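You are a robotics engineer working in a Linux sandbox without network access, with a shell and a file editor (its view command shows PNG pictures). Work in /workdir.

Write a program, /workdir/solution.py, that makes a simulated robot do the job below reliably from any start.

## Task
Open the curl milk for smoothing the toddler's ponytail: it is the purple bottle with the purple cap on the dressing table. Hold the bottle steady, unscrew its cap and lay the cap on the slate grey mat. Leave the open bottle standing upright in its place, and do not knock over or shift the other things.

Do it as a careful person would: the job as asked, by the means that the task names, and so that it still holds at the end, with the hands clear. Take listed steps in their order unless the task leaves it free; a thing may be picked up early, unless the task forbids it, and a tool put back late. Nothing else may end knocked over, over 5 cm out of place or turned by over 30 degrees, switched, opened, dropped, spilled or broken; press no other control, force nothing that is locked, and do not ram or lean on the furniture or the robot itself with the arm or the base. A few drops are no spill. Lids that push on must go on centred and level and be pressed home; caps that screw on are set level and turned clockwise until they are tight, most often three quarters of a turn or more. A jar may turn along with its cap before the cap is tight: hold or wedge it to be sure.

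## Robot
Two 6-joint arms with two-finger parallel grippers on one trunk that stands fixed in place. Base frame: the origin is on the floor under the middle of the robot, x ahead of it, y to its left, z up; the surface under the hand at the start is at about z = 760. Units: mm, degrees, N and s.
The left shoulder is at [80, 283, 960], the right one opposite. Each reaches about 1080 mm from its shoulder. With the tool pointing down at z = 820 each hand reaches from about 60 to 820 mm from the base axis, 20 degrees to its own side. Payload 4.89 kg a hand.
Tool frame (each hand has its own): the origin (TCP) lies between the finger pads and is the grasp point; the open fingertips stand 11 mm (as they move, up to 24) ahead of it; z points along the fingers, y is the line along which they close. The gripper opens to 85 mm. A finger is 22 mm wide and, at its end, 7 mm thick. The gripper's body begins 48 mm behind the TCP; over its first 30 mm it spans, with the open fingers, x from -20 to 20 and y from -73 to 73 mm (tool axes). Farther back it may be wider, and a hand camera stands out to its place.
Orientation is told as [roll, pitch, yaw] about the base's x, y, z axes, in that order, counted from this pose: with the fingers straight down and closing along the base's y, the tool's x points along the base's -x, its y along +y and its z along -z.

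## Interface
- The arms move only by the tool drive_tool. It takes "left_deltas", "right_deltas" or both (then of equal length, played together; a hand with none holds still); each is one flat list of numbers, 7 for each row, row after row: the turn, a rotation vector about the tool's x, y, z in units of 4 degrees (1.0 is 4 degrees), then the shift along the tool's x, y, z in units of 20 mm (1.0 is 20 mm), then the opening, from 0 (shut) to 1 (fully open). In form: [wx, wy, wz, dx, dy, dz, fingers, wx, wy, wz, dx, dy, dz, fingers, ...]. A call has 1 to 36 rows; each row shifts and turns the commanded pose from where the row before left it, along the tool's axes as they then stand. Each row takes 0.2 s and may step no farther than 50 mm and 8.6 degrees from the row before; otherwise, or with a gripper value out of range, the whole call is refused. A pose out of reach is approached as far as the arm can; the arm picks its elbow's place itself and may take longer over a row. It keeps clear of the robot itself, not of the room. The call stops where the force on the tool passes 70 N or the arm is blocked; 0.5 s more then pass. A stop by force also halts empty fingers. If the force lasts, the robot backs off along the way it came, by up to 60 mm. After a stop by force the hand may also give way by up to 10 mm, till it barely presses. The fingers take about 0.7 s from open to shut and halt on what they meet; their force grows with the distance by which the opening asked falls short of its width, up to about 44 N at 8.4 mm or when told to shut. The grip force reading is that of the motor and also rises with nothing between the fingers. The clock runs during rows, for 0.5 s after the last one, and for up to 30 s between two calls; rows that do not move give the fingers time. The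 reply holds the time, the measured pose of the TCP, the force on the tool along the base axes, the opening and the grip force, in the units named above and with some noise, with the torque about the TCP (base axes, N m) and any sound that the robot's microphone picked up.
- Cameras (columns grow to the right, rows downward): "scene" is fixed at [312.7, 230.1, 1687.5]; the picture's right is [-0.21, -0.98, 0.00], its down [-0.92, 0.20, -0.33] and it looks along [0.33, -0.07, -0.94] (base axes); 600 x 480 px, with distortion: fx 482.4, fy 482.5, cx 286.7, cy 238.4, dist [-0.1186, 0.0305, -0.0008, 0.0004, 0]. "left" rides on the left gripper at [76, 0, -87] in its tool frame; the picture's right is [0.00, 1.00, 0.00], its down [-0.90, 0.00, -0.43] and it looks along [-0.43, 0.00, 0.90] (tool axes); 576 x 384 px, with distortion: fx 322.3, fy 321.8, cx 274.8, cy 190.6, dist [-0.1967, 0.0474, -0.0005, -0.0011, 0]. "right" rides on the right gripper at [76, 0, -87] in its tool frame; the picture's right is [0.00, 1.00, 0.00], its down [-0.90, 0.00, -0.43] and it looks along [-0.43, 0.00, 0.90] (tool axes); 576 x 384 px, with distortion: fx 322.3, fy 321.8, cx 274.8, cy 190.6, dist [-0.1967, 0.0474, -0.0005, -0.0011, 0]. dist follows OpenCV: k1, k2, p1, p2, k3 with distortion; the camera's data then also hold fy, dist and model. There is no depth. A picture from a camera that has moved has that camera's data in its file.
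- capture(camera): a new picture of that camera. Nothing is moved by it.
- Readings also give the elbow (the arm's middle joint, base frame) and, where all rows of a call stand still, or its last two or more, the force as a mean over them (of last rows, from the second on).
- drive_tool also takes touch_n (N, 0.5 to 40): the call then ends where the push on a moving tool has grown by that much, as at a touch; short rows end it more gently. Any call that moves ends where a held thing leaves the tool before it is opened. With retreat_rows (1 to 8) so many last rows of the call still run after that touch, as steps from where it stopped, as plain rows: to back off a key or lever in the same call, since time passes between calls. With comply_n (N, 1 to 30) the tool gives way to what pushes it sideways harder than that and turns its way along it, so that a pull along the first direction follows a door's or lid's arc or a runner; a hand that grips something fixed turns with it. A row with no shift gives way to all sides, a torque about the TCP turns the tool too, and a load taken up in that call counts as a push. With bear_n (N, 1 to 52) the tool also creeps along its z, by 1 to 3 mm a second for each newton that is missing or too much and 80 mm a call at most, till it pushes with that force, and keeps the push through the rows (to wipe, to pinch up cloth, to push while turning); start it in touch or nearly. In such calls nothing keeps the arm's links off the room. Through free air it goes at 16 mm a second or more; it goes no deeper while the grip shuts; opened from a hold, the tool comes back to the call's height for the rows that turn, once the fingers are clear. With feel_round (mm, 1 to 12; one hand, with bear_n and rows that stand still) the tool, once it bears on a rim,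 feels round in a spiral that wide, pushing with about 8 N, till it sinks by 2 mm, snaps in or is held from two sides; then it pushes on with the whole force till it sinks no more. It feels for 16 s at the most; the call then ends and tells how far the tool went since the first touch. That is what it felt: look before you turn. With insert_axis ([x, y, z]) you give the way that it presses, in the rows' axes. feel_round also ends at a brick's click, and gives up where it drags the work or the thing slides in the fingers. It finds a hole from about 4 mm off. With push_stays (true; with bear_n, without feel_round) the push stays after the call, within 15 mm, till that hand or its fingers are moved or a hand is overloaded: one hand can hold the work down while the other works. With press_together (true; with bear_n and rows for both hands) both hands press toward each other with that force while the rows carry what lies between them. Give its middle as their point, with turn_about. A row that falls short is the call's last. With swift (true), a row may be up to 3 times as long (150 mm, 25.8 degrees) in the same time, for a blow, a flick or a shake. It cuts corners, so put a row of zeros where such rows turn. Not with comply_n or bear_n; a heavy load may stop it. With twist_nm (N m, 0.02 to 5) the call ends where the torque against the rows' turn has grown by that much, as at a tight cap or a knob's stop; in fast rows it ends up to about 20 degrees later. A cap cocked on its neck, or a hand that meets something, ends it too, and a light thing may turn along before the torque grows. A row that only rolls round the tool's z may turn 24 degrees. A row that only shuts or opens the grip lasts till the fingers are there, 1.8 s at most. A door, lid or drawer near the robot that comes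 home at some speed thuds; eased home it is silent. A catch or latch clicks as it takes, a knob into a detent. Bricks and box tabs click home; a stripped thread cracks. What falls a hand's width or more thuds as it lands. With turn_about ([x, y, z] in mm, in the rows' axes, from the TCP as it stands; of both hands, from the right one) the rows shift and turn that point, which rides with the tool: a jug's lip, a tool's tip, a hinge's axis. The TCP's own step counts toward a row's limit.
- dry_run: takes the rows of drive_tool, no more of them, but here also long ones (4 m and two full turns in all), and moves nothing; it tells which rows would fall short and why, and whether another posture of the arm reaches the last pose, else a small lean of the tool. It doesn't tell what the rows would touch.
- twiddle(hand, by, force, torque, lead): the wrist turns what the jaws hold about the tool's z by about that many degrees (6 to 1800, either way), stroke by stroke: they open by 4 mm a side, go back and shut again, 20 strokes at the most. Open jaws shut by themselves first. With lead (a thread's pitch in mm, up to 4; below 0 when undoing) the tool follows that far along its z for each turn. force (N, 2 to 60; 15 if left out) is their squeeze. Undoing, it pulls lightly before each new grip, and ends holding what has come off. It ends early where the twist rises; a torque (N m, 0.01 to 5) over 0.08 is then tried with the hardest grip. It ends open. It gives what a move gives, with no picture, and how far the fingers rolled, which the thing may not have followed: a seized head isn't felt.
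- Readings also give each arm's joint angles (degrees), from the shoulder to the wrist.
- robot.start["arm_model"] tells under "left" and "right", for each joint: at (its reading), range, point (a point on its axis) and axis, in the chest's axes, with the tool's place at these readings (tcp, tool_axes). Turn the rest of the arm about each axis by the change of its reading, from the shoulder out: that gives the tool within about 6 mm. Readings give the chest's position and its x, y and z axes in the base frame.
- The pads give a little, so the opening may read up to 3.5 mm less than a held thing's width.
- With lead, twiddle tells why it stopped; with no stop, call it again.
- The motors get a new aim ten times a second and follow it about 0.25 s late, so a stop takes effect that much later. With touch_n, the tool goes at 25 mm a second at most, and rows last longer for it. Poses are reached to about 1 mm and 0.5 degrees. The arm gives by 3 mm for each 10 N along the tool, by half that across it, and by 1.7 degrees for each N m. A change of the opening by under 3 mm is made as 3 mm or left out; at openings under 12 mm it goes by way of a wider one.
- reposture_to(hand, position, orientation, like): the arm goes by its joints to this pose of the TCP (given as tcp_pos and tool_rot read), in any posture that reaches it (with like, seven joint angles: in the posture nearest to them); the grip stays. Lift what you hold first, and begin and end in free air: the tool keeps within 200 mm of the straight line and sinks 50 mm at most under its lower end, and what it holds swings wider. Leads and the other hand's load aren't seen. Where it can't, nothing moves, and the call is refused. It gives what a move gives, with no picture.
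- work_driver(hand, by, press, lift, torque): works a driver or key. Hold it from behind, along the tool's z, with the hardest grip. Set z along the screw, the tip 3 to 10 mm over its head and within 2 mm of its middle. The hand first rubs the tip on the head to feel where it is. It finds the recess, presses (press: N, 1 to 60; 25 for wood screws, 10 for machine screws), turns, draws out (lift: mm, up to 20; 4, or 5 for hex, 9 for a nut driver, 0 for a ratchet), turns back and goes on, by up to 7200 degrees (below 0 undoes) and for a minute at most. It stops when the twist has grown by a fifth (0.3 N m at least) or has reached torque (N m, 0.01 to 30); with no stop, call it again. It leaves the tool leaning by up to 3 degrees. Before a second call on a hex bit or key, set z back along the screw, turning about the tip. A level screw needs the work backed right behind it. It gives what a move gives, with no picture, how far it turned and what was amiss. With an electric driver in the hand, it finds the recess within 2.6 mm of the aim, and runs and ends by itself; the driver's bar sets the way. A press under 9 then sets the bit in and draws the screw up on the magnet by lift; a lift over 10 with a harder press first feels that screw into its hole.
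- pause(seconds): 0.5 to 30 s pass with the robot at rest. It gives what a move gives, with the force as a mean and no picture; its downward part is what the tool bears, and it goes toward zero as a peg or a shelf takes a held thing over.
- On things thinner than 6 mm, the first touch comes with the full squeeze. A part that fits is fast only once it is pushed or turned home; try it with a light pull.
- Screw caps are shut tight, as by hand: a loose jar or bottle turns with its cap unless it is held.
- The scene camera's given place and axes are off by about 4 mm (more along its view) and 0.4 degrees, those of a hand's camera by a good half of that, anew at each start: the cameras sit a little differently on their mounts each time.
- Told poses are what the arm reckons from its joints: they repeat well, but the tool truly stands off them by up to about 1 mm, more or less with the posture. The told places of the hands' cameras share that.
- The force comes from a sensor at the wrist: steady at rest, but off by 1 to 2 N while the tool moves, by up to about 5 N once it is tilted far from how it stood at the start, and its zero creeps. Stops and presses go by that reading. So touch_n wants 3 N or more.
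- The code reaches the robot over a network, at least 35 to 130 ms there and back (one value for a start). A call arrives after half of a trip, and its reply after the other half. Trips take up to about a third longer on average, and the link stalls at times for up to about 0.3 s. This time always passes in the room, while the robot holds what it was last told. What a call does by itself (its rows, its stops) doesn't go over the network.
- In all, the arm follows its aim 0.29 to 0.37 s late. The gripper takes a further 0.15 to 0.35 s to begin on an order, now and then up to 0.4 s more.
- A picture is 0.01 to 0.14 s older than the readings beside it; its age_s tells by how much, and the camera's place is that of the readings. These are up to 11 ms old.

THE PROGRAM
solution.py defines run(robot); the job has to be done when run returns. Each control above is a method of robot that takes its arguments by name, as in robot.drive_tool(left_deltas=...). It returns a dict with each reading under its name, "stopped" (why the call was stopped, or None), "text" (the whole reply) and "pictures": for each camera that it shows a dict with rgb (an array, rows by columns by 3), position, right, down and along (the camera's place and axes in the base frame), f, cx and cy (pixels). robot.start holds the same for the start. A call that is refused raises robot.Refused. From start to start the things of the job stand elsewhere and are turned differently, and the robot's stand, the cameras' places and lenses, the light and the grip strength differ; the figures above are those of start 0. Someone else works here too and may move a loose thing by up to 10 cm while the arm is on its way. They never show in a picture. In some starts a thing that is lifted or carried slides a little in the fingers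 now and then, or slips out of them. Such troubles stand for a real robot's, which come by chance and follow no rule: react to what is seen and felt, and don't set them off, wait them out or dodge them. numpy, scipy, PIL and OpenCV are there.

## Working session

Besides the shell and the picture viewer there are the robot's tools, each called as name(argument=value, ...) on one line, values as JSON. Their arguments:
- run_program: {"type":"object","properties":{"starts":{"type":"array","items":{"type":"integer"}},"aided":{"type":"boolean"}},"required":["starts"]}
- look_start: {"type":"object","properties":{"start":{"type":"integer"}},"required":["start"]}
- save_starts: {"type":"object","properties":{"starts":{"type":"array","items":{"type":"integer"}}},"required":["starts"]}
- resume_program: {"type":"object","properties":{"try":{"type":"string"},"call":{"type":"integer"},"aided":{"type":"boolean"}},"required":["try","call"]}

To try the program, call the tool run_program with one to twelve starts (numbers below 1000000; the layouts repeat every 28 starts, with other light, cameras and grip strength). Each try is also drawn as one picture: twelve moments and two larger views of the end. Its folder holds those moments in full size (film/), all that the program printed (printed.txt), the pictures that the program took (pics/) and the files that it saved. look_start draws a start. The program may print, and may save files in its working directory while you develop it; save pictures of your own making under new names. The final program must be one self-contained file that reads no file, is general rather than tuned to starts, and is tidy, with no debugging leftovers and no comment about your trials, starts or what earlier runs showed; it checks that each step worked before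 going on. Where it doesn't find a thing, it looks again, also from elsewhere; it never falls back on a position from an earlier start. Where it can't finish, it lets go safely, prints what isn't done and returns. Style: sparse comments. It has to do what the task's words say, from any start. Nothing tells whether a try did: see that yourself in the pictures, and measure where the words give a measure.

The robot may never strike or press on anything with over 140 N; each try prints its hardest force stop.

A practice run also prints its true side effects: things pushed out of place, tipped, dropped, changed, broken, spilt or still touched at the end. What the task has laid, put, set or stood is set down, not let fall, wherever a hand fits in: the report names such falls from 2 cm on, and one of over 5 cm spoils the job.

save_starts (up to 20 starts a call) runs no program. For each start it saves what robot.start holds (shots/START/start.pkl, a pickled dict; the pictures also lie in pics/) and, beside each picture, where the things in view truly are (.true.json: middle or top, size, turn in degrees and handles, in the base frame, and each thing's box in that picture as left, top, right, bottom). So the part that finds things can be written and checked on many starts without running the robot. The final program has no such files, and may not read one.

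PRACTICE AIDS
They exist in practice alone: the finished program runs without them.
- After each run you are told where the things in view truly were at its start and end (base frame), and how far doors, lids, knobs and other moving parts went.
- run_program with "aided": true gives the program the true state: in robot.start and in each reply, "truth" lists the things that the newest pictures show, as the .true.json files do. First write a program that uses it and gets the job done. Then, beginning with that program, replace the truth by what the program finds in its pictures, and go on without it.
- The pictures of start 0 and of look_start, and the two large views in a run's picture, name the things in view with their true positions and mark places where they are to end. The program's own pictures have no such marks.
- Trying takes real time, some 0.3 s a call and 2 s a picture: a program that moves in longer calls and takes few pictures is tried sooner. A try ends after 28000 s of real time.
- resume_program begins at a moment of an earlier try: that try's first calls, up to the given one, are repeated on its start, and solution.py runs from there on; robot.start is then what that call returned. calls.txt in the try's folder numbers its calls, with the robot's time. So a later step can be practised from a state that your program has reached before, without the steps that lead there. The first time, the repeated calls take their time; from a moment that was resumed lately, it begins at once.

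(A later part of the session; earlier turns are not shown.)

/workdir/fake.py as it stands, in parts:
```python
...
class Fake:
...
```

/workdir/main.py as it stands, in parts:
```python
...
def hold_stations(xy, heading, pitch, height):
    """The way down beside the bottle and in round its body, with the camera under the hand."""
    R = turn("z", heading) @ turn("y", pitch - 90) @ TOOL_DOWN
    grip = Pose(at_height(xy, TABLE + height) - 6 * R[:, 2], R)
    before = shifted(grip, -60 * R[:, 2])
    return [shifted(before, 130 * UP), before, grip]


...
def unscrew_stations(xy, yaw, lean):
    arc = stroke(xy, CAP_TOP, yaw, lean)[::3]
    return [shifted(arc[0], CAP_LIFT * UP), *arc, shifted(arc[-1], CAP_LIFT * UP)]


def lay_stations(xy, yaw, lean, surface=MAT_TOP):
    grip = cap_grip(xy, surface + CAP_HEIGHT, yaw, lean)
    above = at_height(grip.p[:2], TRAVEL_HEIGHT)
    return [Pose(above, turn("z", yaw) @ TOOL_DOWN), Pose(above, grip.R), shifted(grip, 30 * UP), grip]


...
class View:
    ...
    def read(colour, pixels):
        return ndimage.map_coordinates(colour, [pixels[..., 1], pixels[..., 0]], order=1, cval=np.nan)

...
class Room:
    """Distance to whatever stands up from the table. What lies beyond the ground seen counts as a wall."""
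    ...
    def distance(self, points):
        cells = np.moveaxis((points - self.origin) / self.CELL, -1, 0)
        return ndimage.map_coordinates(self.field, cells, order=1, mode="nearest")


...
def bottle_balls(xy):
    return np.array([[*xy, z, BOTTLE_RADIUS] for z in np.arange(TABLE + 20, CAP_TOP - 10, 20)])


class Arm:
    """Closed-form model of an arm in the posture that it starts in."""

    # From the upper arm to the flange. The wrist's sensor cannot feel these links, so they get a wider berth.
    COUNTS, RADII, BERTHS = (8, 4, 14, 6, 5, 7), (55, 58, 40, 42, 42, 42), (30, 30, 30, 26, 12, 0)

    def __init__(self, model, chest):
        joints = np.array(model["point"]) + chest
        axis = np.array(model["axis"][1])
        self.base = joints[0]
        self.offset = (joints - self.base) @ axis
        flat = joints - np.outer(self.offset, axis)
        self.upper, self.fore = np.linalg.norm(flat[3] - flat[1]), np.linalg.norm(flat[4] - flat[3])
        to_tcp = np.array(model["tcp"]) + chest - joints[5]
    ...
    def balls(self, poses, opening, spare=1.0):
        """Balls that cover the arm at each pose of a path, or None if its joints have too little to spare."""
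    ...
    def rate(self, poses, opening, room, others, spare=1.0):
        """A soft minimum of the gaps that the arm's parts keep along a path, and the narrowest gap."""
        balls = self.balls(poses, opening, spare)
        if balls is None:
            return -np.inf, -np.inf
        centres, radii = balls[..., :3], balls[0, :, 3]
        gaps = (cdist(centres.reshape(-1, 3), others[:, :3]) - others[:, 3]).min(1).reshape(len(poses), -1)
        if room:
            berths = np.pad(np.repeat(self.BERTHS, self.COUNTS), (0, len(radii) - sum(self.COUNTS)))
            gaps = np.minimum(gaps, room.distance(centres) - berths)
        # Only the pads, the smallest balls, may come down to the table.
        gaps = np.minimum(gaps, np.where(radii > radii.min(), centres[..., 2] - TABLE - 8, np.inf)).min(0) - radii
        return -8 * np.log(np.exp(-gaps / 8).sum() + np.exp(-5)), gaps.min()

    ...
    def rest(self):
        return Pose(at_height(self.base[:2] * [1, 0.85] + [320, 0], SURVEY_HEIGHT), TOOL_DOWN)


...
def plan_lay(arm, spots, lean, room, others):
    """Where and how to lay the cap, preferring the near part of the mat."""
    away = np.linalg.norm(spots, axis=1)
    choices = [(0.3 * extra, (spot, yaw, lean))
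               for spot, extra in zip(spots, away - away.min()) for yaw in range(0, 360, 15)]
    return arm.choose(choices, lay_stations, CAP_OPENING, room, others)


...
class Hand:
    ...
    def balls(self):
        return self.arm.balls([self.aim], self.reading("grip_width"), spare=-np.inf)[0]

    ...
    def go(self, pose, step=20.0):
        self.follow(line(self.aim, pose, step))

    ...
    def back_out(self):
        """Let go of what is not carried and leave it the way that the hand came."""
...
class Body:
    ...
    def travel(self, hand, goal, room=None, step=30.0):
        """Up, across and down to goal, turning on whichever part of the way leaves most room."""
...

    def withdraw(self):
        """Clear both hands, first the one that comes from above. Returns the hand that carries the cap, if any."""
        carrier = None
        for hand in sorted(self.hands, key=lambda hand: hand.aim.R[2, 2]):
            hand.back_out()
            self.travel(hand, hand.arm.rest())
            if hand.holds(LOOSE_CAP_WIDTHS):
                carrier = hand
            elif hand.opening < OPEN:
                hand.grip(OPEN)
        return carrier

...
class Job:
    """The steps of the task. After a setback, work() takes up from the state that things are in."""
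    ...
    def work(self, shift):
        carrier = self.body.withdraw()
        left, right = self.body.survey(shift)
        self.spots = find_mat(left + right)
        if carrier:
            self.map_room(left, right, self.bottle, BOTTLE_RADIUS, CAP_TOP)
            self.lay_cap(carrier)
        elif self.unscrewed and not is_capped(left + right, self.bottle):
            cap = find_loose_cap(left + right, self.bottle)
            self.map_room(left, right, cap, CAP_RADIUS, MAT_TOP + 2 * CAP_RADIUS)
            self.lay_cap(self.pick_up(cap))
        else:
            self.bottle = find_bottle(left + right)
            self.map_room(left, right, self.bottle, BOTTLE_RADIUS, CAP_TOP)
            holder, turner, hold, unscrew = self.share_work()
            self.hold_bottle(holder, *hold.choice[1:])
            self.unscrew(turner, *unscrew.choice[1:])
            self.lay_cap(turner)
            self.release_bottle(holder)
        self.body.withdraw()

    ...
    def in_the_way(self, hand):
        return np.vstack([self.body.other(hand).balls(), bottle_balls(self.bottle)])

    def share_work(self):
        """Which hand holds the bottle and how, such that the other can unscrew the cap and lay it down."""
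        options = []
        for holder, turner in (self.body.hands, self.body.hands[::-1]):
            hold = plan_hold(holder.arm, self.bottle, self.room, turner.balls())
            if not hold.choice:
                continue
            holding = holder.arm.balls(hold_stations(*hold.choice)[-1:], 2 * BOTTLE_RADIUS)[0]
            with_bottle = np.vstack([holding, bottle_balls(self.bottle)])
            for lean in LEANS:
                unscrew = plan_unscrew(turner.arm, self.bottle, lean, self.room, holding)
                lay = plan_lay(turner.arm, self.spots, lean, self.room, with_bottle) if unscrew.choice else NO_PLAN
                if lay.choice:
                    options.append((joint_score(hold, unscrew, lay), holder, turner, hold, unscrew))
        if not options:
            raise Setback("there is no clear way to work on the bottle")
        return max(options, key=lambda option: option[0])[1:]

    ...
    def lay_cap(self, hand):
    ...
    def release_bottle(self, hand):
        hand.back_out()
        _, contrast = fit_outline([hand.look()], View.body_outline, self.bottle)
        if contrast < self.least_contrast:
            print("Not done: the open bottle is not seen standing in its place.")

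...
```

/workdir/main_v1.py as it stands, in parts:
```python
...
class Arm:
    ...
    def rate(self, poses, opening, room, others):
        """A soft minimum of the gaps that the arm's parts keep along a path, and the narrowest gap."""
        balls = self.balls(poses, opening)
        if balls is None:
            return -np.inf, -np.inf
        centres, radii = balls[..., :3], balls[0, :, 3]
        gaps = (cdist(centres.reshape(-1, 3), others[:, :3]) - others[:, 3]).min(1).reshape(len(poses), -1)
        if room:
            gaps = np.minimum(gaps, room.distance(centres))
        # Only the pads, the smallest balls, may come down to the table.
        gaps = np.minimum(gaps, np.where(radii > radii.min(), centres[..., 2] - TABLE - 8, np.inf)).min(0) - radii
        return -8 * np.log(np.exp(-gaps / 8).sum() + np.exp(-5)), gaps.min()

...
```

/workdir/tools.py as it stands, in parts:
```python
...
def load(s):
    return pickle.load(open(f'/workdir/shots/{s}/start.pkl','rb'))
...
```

```bash
cd /workdir && cp main.py main_v2.py && python - <<'E'
s=open('main.py').read()
def rep(a,b):
    global s
    assert s.count(a)==1,a
    s=s.replace(a,b)
rep('''    # From the upper arm to the flange. The wrist's sensor cannot feel these links, so they get a wider berth.
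    COUNTS, RADII, BERTHS = (8, 4, 14, 6, 5, 7), (55, 58, 40, 42, 42, 42), (30, 30, 30, 26, 12, 0)
''','''    # From the upper arm to the flange. The links that the wrist's sensor cannot feel are drawn oversize.
    COUNTS, RADII = (8, 4, 14, 6, 5, 7), (90, 105, 70, 68, 54, 42)
''')
rep('''            berths = np.pad(np.repeat(self.BERTHS, self.COUNTS), (0, len(radii) - sum(self.COUNTS)))
            gaps = np.minimum(gaps, room.distance(centres) - berths)
''','''            gaps = np.minimum(gaps, room.distance(centres))
''')
rep('''            self.lay_cap(turner)
            self.release_bottle(holder)
''','''            self.body.park(turner)
            self.release_bottle(holder)
            self.body.park(holder)
            self.lay_cap(turner)
''')
rep('''            with_bottle = np.vstack([holding, bottle_balls(self.bottle)])
''','''            parked = np.vstack([holder.balls(), bottle_balls(self.bottle)])
''')
rep("self.room, with_bottle) if","self.room, parked) if")
rep('''    def withdraw(self):
''','''    def park(self, hand):
        hand.back_out()
        self.travel(hand, hand.arm.rest())

    def withdraw(self):
''')
rep('''            hand.back_out()
            self.travel(hand, hand.arm.rest())
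            if hand.holds''','''            self.park(hand)
            if hand.holds''')
open('main.py','w').write(s)
E
cat > t13.py <<'E'
import pickle,sys,glob,importlib,numpy as np
import fake
np.set_printoptions(suppress=True,precision=0,linewidth=200)
for f in sorted(glob.glob('cl/*_0.pkl')+glob.glob('runs/0[0-9][7-9]*/room0.pkl'))[int(sys.argv[1])::2]:
    P,spots,b=pickle.load(open(f,'rb')); out=f'{f[-24:]} {b}'
    for mod in ('main_v2','main'):
        M=importlib.import_module(mod)
        J=M.Job(fake.Fake(0)); B=J.body; B.withdraw()
        J.room=M.Room(P,[h.arm.base for h in B.hands]); J.spots=spots; J.bottle=b
        try:
            H,T,hold,uns=J.share_work()
            out+=f' | {H.name} {hold.gap:.0f} {hold.choice[1:]} {uns.gap:.0f} {uns.choice[1:]}'
            st=M.hold_stations(*hold.choice); B.travel(H,st[0],J.room); H.go(st[1]); H.go(st[2]); B.state[H.name+'_grip_width']=B.robot.s[H.name+'_grip_width']=52
            u=M.unscrew_stations(*uns.choice); B.travel(T,u[0],J.room); T.opening=32; T.go(u[-1]); B.travel(T,T.arm.rest()); H.go(st[1]); B.travel(H,H.arm.rest())
            lay=M.plan_lay(T.arm,spots,uns.choice[2],J.room,J.in_the_way(T)); out+=f' {lay.gap:.0f} {lay.choice[1]}'
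            l=M.lay_stations(*lay.choice); B.travel(T,l[0],J.room); B.withdraw()
        except M.Setback as e: out+=f' !! {e}'
    print(out,flush=True)
E
(python t13.py 0 > a.txt 2>&1 & python t13.py 1 > b.txt 2>&1; wait); cat a.txt b.txt
```

```text
cl/005_start17_0.pkl [ 765. -131.] | right 28 (65, 33, 105) 14 (310, -16) 34 315 | right 28 (65, 33, 105) 14 (310, -16) 34 315
cl/006_start100_0.pkl [ 679. -154.] | right 43 (85, 30, 105) 26 (260, -8) 35 315 | right 43 (85, 30, 105) 26 (260, -8) 35 315
cl/006_start102_0.pkl [727.  86.] | left 16 (305, 30, 95) 26 (270, 16) 9 90 | left 16 (305, 30, 95) 26 (90, -16) 9 270
cl/006_start104_0.pkl [700. 112.] | left 37 (295, 33, 105) 22 (280, 16) 20 75 | left 37 (295, 33, 105) 22 (100, -16) 20 255
cl/006_start106_0.pkl [ 624. -184.] | right 55 (90, 33, 95) 27 (270, -8) 35 315 | right 55 (90, 33, 95) 27 (270, -8) 35 315
cl/006_start108_0.pkl [ 601. -221.] | right 55 (115, 33, 95) 27 (300, -16) 34 315 | right 55 (115, 33, 95) 27 (300, -16) 34 315
cl/006_start110_0.pkl [ 627. -220.] | right 55 (100, 33, 95) 29 (280, -16) 34 315 | right 55 (100, 33, 95) 29 (280, -16) 34 315
s/007_start116/room0.pkl [733.  79.] | left 14 (310, 30, 105) 23 (270, 16) 20 75 | left 14 (310, 30, 105) 24 (270, 24) 20 75
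s/007_start124/room0.pkl [734. 147.] | left 40 (315, 33, 105) 14 (70, -16) 20 255 | left 40 (315, 33, 105) 14 (70, -16) 20 255
s/007_start132/room0.pkl [701. 111.] | left 42 (290, 33, 105) 22 (270, 24) 23 75 | left 42 (290, 33, 105) 22 (270, 24) 20 75
cl/005_start7_0.pkl [745. 161.] | left 40 (300, 33, 105) 14 (60, -24) 15 255 | left 40 (300, 33, 105) 14 (60, -24) 15 255
cl/006_start101_0.pkl [ 764. -128.] | right 25 (65, 33, 105) 17 (300, -16) 34 315 | right 25 (65, 33, 105) 17 (300, -16) 34 315
cl/006_start103_0.pkl [ 580. -169.] | right 54 (95, 33, 95) 27 (270, -16) 34 315 | right 54 (95, 33, 95) 27 (270, -16) 34 315
cl/006_start105_0.pkl [ 699. -240.] | right 55 (95, 33, 95) 23 (300, -24) 32 300 | right 55 (95, 33, 95) 23 (300, -24) 32 300
cl/006_start107_0.pkl [ 573. -172.] | right 55 (100, 33, 95) 29 (280, -16) 34 315 | right 55 (100, 33, 95) 29 (280, -16) 34 315
cl/006_start109_0.pkl [ 705. -162.] | right 35 (75, 33, 95) 21 (290, -8) 35 315 | right 35 (75, 33, 95) 21 (290, -8) 35 315
cl/006_start111_0.pkl [ 577. -198.] | right 55 (130, 33, 95) 30 (310, -24) 32 315 | right 55 (130, 33, 95) 29 (310, -16) 34 315
s/007_start119/room0.pkl [746. 161.] | left 42 (300, 33, 105) 14 (50, -16) 15 255 | left 42 (300, 33, 105) 14 (50, -16) 15 255
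s/007_start130/room0.pkl [727.  82.] | left 21 (305, 30, 95) 26 (270, 16) 16 75 | left 21 (305, 30, 95) 27 (270, 24) 20 75
s/007_start136/room0.pkl [ 602. -221.] | right 55 (110, 33, 95) 27 (300, -24) 28 270 | right 55 (110, 33, 95) 27 (300, -24) 28 270
```

```bash
cd /workdir && cat main.py debug.py > solution.py
```

```text
(no output)
```

run_program(starts=[144,158,152,157,161,146,165,140])

```text
start 144: the program ran to its end; ended at 228 s after 110 calls; force stops 0; side effects: none; picture: runs/008_start144/film.png
truly, at the start (base frame, mm): purple curl milk bottle middle [732.0, 78.0, 849.0], turned 120.0 degrees; slate grey heat mat top [474.0, 106.0, 765.0], turned -45.0 degrees; brown bottle cap middle [671.0, -70.0, 953.0], turned -15.0 degrees; hair dryer switch middle [453.0, 8.0, 957.0], slid to -0.0 (shut 0.0, open 24.0); dark red hair dryer middle [443.0, -1.0, 932.0], turned 55.0 degrees; black bottle cap middle [667.0, 11.0, 917.0], turned -80.0 degrees; spray can button middle [752.0, -87.0, 908.0], slid to -0.0 (shut 0.0, open 3.0); hair dryer plug middle [750.0, 325.0, 808.0], turned -45.0 degrees; pine green shampoo bottle middle [671.0, -70.0, 861.0], turned -15.0 degrees; purple bottle cap middle [732.0, 78.0, 931.0], turned 120.0 degrees; pink silk peony middle [870.0, -219.0, 937.0], turned -18.0 degrees; yellow jar lid middle [554.0, -64.0, 791.0], turned -15.0 degrees; black bottle cap middle [748.0, -4.0, 889.0], turned 105.0 degrees; black bottle cap middle [793.0, -23.0, 909.0], turned -115.0 degrees; brown jar lid middle [828.0, -147.0, 897.0], turned -15.0 degrees; white bottle cap middle [813.0, 106.0, 913.0], turned -45.0 degrees
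truly, at the end (base frame, mm): purple curl milk bottle middle [731.0, 77.0, 849.0], turned 119.0 degrees; slate grey heat mat top [474.0, 106.0, 765.0], turned -45.0 degrees; dark red hair dryer middle [443.0, -1.0, 932.0], turned 55.0 degrees; hair dryer switch middle [453.0, 8.0, 957.0], slid to -0.0 (shut 0.0, open 24.0); purple bottle cap middle [425.0, 137.0, 775.0], turned -131.0 degrees
truly, parts that move: hair dryer switch slides from 0 (shut) to 24 (open) mm: -0 at the start, -0 to -0 on the way, -0 at the end; spray can button slides from 0 (shut) to 3 (open) mm: -0 at the start, -0 to -0 on the way, -0 at the end

start 158: the program ran to its end; ended at 228 s after 110 calls; force stops 0; side effects: none; picture: runs/008_start158/film.png
truly, at the start (base frame, mm): purple curl milk bottle middle [727.0, 84.0, 849.0], turned -48.0 degrees; slate grey heat mat top [474.0, 106.0, 765.0], turned -45.0 degrees; brown bottle cap middle [671.0, -70.0, 953.0], turned -15.0 degrees; pink silk peony middle [870.0, -219.0, 937.0], turned -18.0 degrees; spray can button middle [752.0, -87.0, 908.0], slid to -0.0 (shut 0.0, open 3.0); brown jar lid middle [828.0, -147.0, 897.0], turned -15.0 degrees; white cream jar middle [828.0, -147.0, 884.0], turned -15.0 degrees; pine green shampoo bottle middle [671.0, -70.0, 861.0], turned -15.0 degrees; black bottle cap middle [667.0, 11.0, 917.0], turned -80.0 degrees; grey balm cap middle [709.0, -61.0, 839.0], turned -15.0 degrees; black bottle cap middle [793.0, -22.0, 909.0], turned -115.0 degrees; purple bottle cap middle [727.0, 84.0, 931.0], turned -48.0 degrees; cream heart pot middle [903.0, -217.0, 914.0], turned -45.0 degrees; pale blue dry shampoo can middle [752.0, -87.0, 829.0], turned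 -33.0 degrees; black bottle cap middle [748.0, -4.0, 889.0], turned 105.0 degrees; hair dryer switch middle [453.0, 8.0, 957.0], slid to -0.0 (shut 0.0, open 24.0)
truly, at the end (base frame, mm): purple curl milk bottle middle [726.0, 83.0, 849.0], turned -48.0 degrees; slate grey heat mat top [474.0, 106.0, 765.0], turned -45.0 degrees; dark red hair dryer middle [443.0, -1.0, 932.0], turned 55.0 degrees; hair dryer switch middle [453.0, 8.0, 957.0], slid to -0.0 (shut 0.0, open 24.0); purple bottle cap middle [423.0, 132.0, 775.0], turned 70.0 degrees
truly, parts that move: spray can button slides from 0 (shut) to 3 (open) mm: -0 at the start, -0 to -0 on the way, -0 at the end; hair dryer switch slides from 0 (shut) to 24 (open) mm: -0 at the start, -0 to -0 on the way, -0 at the end

start 152: the program ran to its end; ended at 232 s after 110 calls; force stops 0; side effects: none; picture: runs/008_start152/film.png
truly, at the start (base frame, mm): purple curl milk bottle middle [735.0, 146.0, 849.0], turned -35.0 degrees; slate grey heat mat top [474.0, 106.0, 765.0], turned -45.0 degrees; hair dryer switch middle [453.0, 8.0, 957.0], slid to -0.0 (shut 0.0, open 24.0); dark red hair dryer middle [443.0, -1.0, 932.0], turned 55.0 degrees; brown bottle cap middle [671.0, -70.0, 953.0], turned -15.0 degrees; black bottle cap middle [667.0, 11.0, 917.0], turned -80.0 degrees; purple bottle cap middle [735.0, 146.0, 931.0], turned -35.0 degrees; spiral dryer stand middle [416.0, -37.0, 839.0], turned -45.0 degrees; pine green shampoo bottle middle [671.0, -70.0, 861.0], turned -15.0 degrees; yellow jar lid middle [554.0, -64.0, 791.0], turned -15.0 degrees; spray can button middle [752.0, -87.0, 908.0], slid to -0.0 (shut 0.0, open 3.0); black bottle cap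 middle [748.0, -4.0, 889.0], turned 105.0 degrees; dark olive lotion bottle middle [667.0, 11.0, 844.0], turned -80.0 degrees; yellow-lidded pomade jar middle [554.0, -64.0, 777.0], turned -15.0 degrees; hair dryer plug middle [750.0, 325.0, 808.0], turned -45.0 degrees; black bottle cap middle [793.0, -23.0, 909.0], turned -115.0 degrees
truly, at the end (base frame, mm): purple curl milk bottle middle [732.0, 142.0, 849.0], turned -33.0 degrees; slate grey heat mat top [474.0, 106.0, 765.0], turned -45.0 degrees; dark red hair dryer middle [443.0, -1.0, 932.0], turned 55.0 degrees; hair dryer switch middle [453.0, 8.0, 957.0], slid to -0.0 (shut 0.0, open 24.0); purple bottle cap middle [428.0, 137.0, 775.0], turned 105.0 degrees
truly, parts that move: hair dryer switch slides from 0 (shut) to 24 (open) mm: -0 at the start, -0 to -0 on the way, -0 at the end; spray can button slides from 0 (shut) to 3 (open) mm: -0 at the start, -0 to -0 on the way, -0 at the end

start 157: the program ran to its end; ended at 224 s after 110 calls; force stops 0; side effects: none; picture: runs/008_start157/film.png
truly, at the start (base frame, mm): purple curl milk bottle middle [763.0, -131.0, 849.0], turned -148.0 degrees; slate grey heat mat top [509.0, 142.0, 765.0], turned -45.0 degrees; hair dryer switch middle [488.0, 43.0, 957.0], slid to -0.0 (shut 0.0, open 24.0); dark red hair dryer middle [478.0, 35.0, 932.0], turned 55.0 degrees; black bottle cap middle [702.0, 47.0, 917.0], turned -80.0 degrees; brown bottle cap middle [707.0, -34.0, 953.0], turned -15.0 degrees; dark olive lotion bottle middle [702.0, 47.0, 844.0], turned -80.0 degrees; black bottle cap middle [783.0, 31.0, 889.0], turned 105.0 degrees; black hair slide middle [535.0, 156.0, 767.0], turned 50.0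 degrees; rose hair slide middle [576.0, 118.0, 767.0], turned 3.0 degrees; silver bangle middle [575.0, 162.0, 767.0], turned -45.0 degrees; slate grey heat mat middle [548.0, 171.0, 762.0], turned -45.0 degrees; pine green shampoo bottle middle [707.0, -34.0, 861.0], turned -15.0 degrees; spiral dryer stand middle [452.0, -2.0, 839.0], turned -45.0 degrees; yellow jar lid middle [590.0, -28.0, 791.0], turned -15.0 degrees; white bottle cap middle [848.0, 142.0, 913.0], turned -45.0 degrees
truly, at the end (base frame, mm): purple curl milk bottle middle [765.0, -130.0, 849.0], turned -148.0 degrees; slate grey heat mat top [509.0, 142.0, 765.0], turned -45.0 degrees; hair dryer switch middle [488.0, 43.0, 957.0], slid to -0.0 (shut 0.0, open 24.0); dark red hair dryer middle [478.0, 35.0, 932.0], turned 55.0 degrees; purple bottle cap middle [454.0, 153.0, 775.0], turned 171.0 degrees
truly, parts that move: hair dryer switch slides from 0 (shut) to 24 (open) mm: -0 at the start, -0 to -0 on the way, -0 at the end; spray can button slides from 0 (shut) to 3 (open) mm: -0 at the start, -0 to -0 on the way, -0 at the end; left little drawer slides from 0 (shut) to 52 (open) mm: 0 at the start, 0 to 0 on the way, 0 at the end; black hair slide tongue turns from 0 (shut) to 45 (open) degrees: -0 at the start, -0 to -0 on the way, -0 at the end; rose hair slide tongue turns from 0 (shut) to 45 (open) degrees: -0 at the start, -0 to -0 on the way, -0 at the end

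start 161: the program ran to its end; ended at 224 s after 110 calls; force stops 0; side effects: none; picture: runs/008_start161/film.png
truly, at the start (base frame, mm): purple curl milk bottle middle [699.0, -240.0, 849.0], turned 22.0 degrees; slate grey heat mat top [544.0, 106.0, 765.0], turned -45.0 degrees; hair dryer switch middle [523.0, 8.0, 957.0], slid to -0.0 (shut 0.0, open 24.0); dark red hair dryer middle [514.0, -1.0, 932.0], turned 55.0 degrees; purple bottle cap middle [699.0, -240.0, 931.0], turned 22.0 degrees; tablet power button middle [839.0, -614.0, 951.0], slid to -0.0 (shut 0.0, open 1.0); grey tablet middle [799.0, -651.0, 856.0], turned 6.0 degrees; black bottle cap middle [737.0, 11.0, 917.0], turned -80.0 degrees; brown bottle cap middle [742.0, -70.0, 953.0], turned -15.0 degrees; spiral dryer stand middle [487.0, -37.0, 839.0], turned -45.0 degrees; black hair slide middle [570.0, 120.0, 767.0], turned 50.0 degrees; grey tablet stand middle [800.0, -655.0, 813.0], turned 6.0 degrees; slate grey heat mat middle [583.0, 135.0, 762.0], turned -45.0 degrees; rose hair slide middle [611.0, 83.0, 767.0], turned 3.0 degrees; silver bangle middle [610.0, 127.0, 767.0], turned -45.0 degrees; high chair tray middle [722.0, -652.0, 741.0], slid to 0.0 (shut 0.0, open 70.0)
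truly, at the end (base frame, mm): purple curl milk bottle middle [701.0, -239.0, 849.0], turned 23.0 degrees; slate grey heat mat top [544.0, 106.0, 765.0], turned -45.0 degrees; dark red hair dryer middle [514.0, -1.0, 932.0], turned 55.0 degrees; hair dryer switch middle [523.0, 8.0, 957.0], slid to -0.0 (shut 0.0, open 24.0)
truly, parts that move: hair dryer switch slides from 0 (shut) to 24 (open) mm: -0 at the start, -0 to -0 on the way, -0 at the end; tablet power button slides from 0 (shut) to 1 (open) mm: -0 at the start, -0 to -0 on the way, -0 at the end; high chair tray slides from 0 (shut) to 70 (open) mm: 0 at the start, 0 to 0 on the way, 0 at the end; spray can button slides from 0 (shut) to 3 (open) mm: -0 at the start, -0 to -0 on the way, -0 at the end; left little drawer slides from 0 (shut) to 52 (open) mm: 0 at the start, 0 to 0 on the way, 0 at the end

start 146: the program ran to its end; ended at 207 s after 104 calls; force stops 0; side effects: none; picture: runs/008_start146/film.png
truly, at the start (base frame, mm): purple curl milk bottle middle [706.0, -184.0, 849.0], turned 120.0 degrees; slate grey heat mat top [474.0, 106.0, 765.0], turned -45.0 degrees; hair dryer switch middle [453.0, 8.0, 957.0], slid to -0.0 (shut 0.0, open 24.0); purple bottle cap middle [706.0, -184.0, 931.0], turned 120.0 degrees; brown bottle cap middle [671.0, -70.0, 953.0], turned -15.0 degrees; black bottle cap middle [667.0, 11.0, 917.0], turned -80.0 degrees; dark red hair dryer middle [443.0, -1.0, 932.0], turned 55.0 degrees; pink silk peony middle [870.0, -219.0, 937.0], turned -18.0 degrees; spray can button middle [752.0, -87.0, 908.0], slid to -0.0 (shut 0.0, open 3.0); pine green shampoo bottle middle [671.0, -70.0, 861.0], turned -15.0 degrees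; white bottle cap middle [813.0, 106.0, 913.0], turned -45.0 degrees; black bottle cap middle [748.0, -4.0, 889.0], turned 105.0 degrees; dark olive lotion bottle middle [667.0, 11.0, 844.0], turned -80.0 degrees; silver bangle middle [539.0, 127.0, 767.0], turned -45.0 degrees; black hair slide middle [499.0, 120.0, 767.0], turned 50.0 degrees; brown jar lid middle [828.0, -147.0, 897.0], turned -15.0 degrees
truly, at the end (base frame, mm): purple curl milk bottle middle [707.0, -183.0, 849.0], turned 119.0 degrees; slate grey heat mat top [474.0, 106.0, 765.0], turned -45.0 degrees; dark red hair dryer middle [443.0, -1.0, 932.0], turned 55.0 degrees; hair dryer switch middle [453.0, 8.0, 957.0], slid to -0.0 (shut 0.0, open 24.0); purple bottle cap middle [425.0, 135.0, 775.0], turned -21.0 degrees
truly, parts that move: hair dryer switch slides from 0 (shut) to 24 (open) mm: -0 at the start, -0 to -0 on the way, -0 at the end; spray can button slides from 0 (shut) to 3 (open) mm: -0 at the start, -0 to -0 on the way, -0 at the end; left little drawer slides from 0 (shut) to 52 (open) mm: 0 at the start, 0 to 0 on the way, 0 at the end; rose hair slide tongue turns from 0 (shut) to 45 (open) degrees: -0 at the start, -0 to -0 on the way, -0 at the end

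start 165: the program ran to its end; ended at 219 s after 110 calls; force stops 0; side effects: none; picture: runs/008_start165/film.png
truly, at the start (base frame, mm): purple curl milk bottle middle [700.0, -164.0, 849.0], turned -65.0 degrees; slate grey heat mat top [474.0, 106.0, 765.0], turned -45.0 degrees; hair dryer switch middle [453.0, 8.0, 957.0], slid to -0.0 (shut 0.0, open 24.0); black bottle cap middle [667.0, 11.0, 917.0], turned -80.0 degrees; dark red hair dryer middle [443.0, -1.0, 932.0], turned 55.0 degrees; brown bottle cap middle [671.0, -70.0, 953.0], turned -15.0 degrees; purple bottle cap middle [700.0, -164.0, 931.0], turned -65.0 degrees; dark olive lotion bottle middle [667.0, 11.0, 844.0], turned -80.0 degrees; silver bangle middle [539.0, 127.0, 767.0], turned -45.0 degrees; black hair slide middle [499.0, 120.0, 767.0], turned 50.0 degrees; black bottle cap middle [748.0, -4.0, 889.0], turned 105.0 degrees; white bottle cap middle [813.0, 106.0, 913.0], turned -45.0 degrees; rose hair slide middle [540.0, 83.0, 767.0], turned 3.0 degrees; slate grey heat mat middle [513.0, 135.0, 762.0], turned -45.0 degrees; tablet power button middle [768.0, -614.0, 951.0], slid to -0.0 (shut 0.0, open 1.0); pink silk peony middle [870.0, -219.0, 937.0], turned -18.0 degrees
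truly, at the end (base frame, mm): purple curl milk bottle middle [702.0, -164.0, 849.0], turned -65.0 degrees; slate grey heat mat top [474.0, 106.0, 765.0], turned -45.0 degrees; dark red hair dryer middle [443.0, -1.0, 932.0], turned 55.0 degrees; hair dryer switch middle [453.0, 8.0, 957.0], slid to -0.0 (shut 0.0, open 24.0); purple bottle cap middle [425.0, 135.0, 775.0], turned -86.0 degrees
truly, parts that move: hair dryer switch slides from 0 (shut) to 24 (open) mm: -0 at the start, -0 to -0 on the way, -0 at the end; tablet power button slides from 0 (shut) to 1 (open) mm: -0 at the start, -0 to -0 on the way, -0 at the end; spray can button slides from 0 (shut) to 3 (open) mm: -0 at the start, -0 to -0 on the way, -0 at the end; left little drawer slides from 0 (shut) to 52 (open) mm: 0 at the start, 0 to 0 on the way, 0 at the end; rose hair slide tongue turns from 0 (shut) to 45 (open) degrees: -0 at the start, -0 to -0 on the way, -0 at the end

start 140: the program ran to its end; ended at 232 s after 110 calls; force stops 0; side effects: none; picture: runs/008_start140/film.png
truly, at the start (base frame, mm): purple curl milk bottle middle [707.0, 117.0, 849.0], turned -142.0 degrees; slate grey heat mat top [474.0, 106.0, 765.0], turned -45.0 degrees; brown bottle cap middle [671.0, -70.0, 953.0], turned -15.0 degrees; hair dryer switch middle [453.0, 8.0, 957.0], slid to -0.0 (shut 0.0, open 24.0); dark red hair dryer middle [443.0, -1.0, 932.0], turned 55.0 degrees; purple bottle cap middle [707.0, 117.0, 931.0], turned -142.0 degrees; black bottle cap middle [667.0, 11.0, 917.0], turned -80.0 degrees; spray can button middle [752.0, -87.0, 908.0], slid to -0.0 (shut 0.0, open 3.0); pine green shampoo bottle middle [671.0, -70.0, 861.0],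 turned -15.0 degrees; hair dryer plug middle [750.0, 325.0, 808.0], turned -45.0 degrees; yellow jar lid middle [554.0, -64.0, 791.0], turned -15.0 degrees; pink silk peony middle [870.0, -219.0, 937.0], turned -18.0 degrees; white bottle cap middle [813.0, 106.0, 913.0], turned -45.0 degrees; black bottle cap middle [748.0, -4.0, 889.0], turned 105.0 degrees; black bottle cap middle [793.0, -23.0, 909.0], turned -115.0 degrees; yellow-lidded pomade jar middle [554.0, -64.0, 777.0], turned -15.0 degrees
truly, at the end (base frame, mm): purple curl milk bottle middle [706.0, 115.0, 849.0], turned -141.0 degrees; slate grey heat mat top [474.0, 106.0, 765.0], turned -45.0 degrees; dark red hair dryer middle [443.0, -1.0, 932.0], turned 55.0 degrees; hair dryer switch middle [453.0, 8.0, 957.0], slid to -0.0 (shut 0.0, open 24.0); purple bottle cap middle [426.0, 135.0, 775.0], turned -25.0 degrees
truly, parts that move: hair dryer switch slides from 0 (shut) to 24 (open) mm: -0 at the start, -0 to -0 on the way, -0 at the end; spray can button slides from 0 (shut) to 3 (open) mm: -0 at the start, -0 to -0 on the way, -0 at the end; rose hair slide tongue turns from 0 (shut) to 45 (open) degrees: -0 at the start, -0 to -0 on the way, -0 at the end
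```

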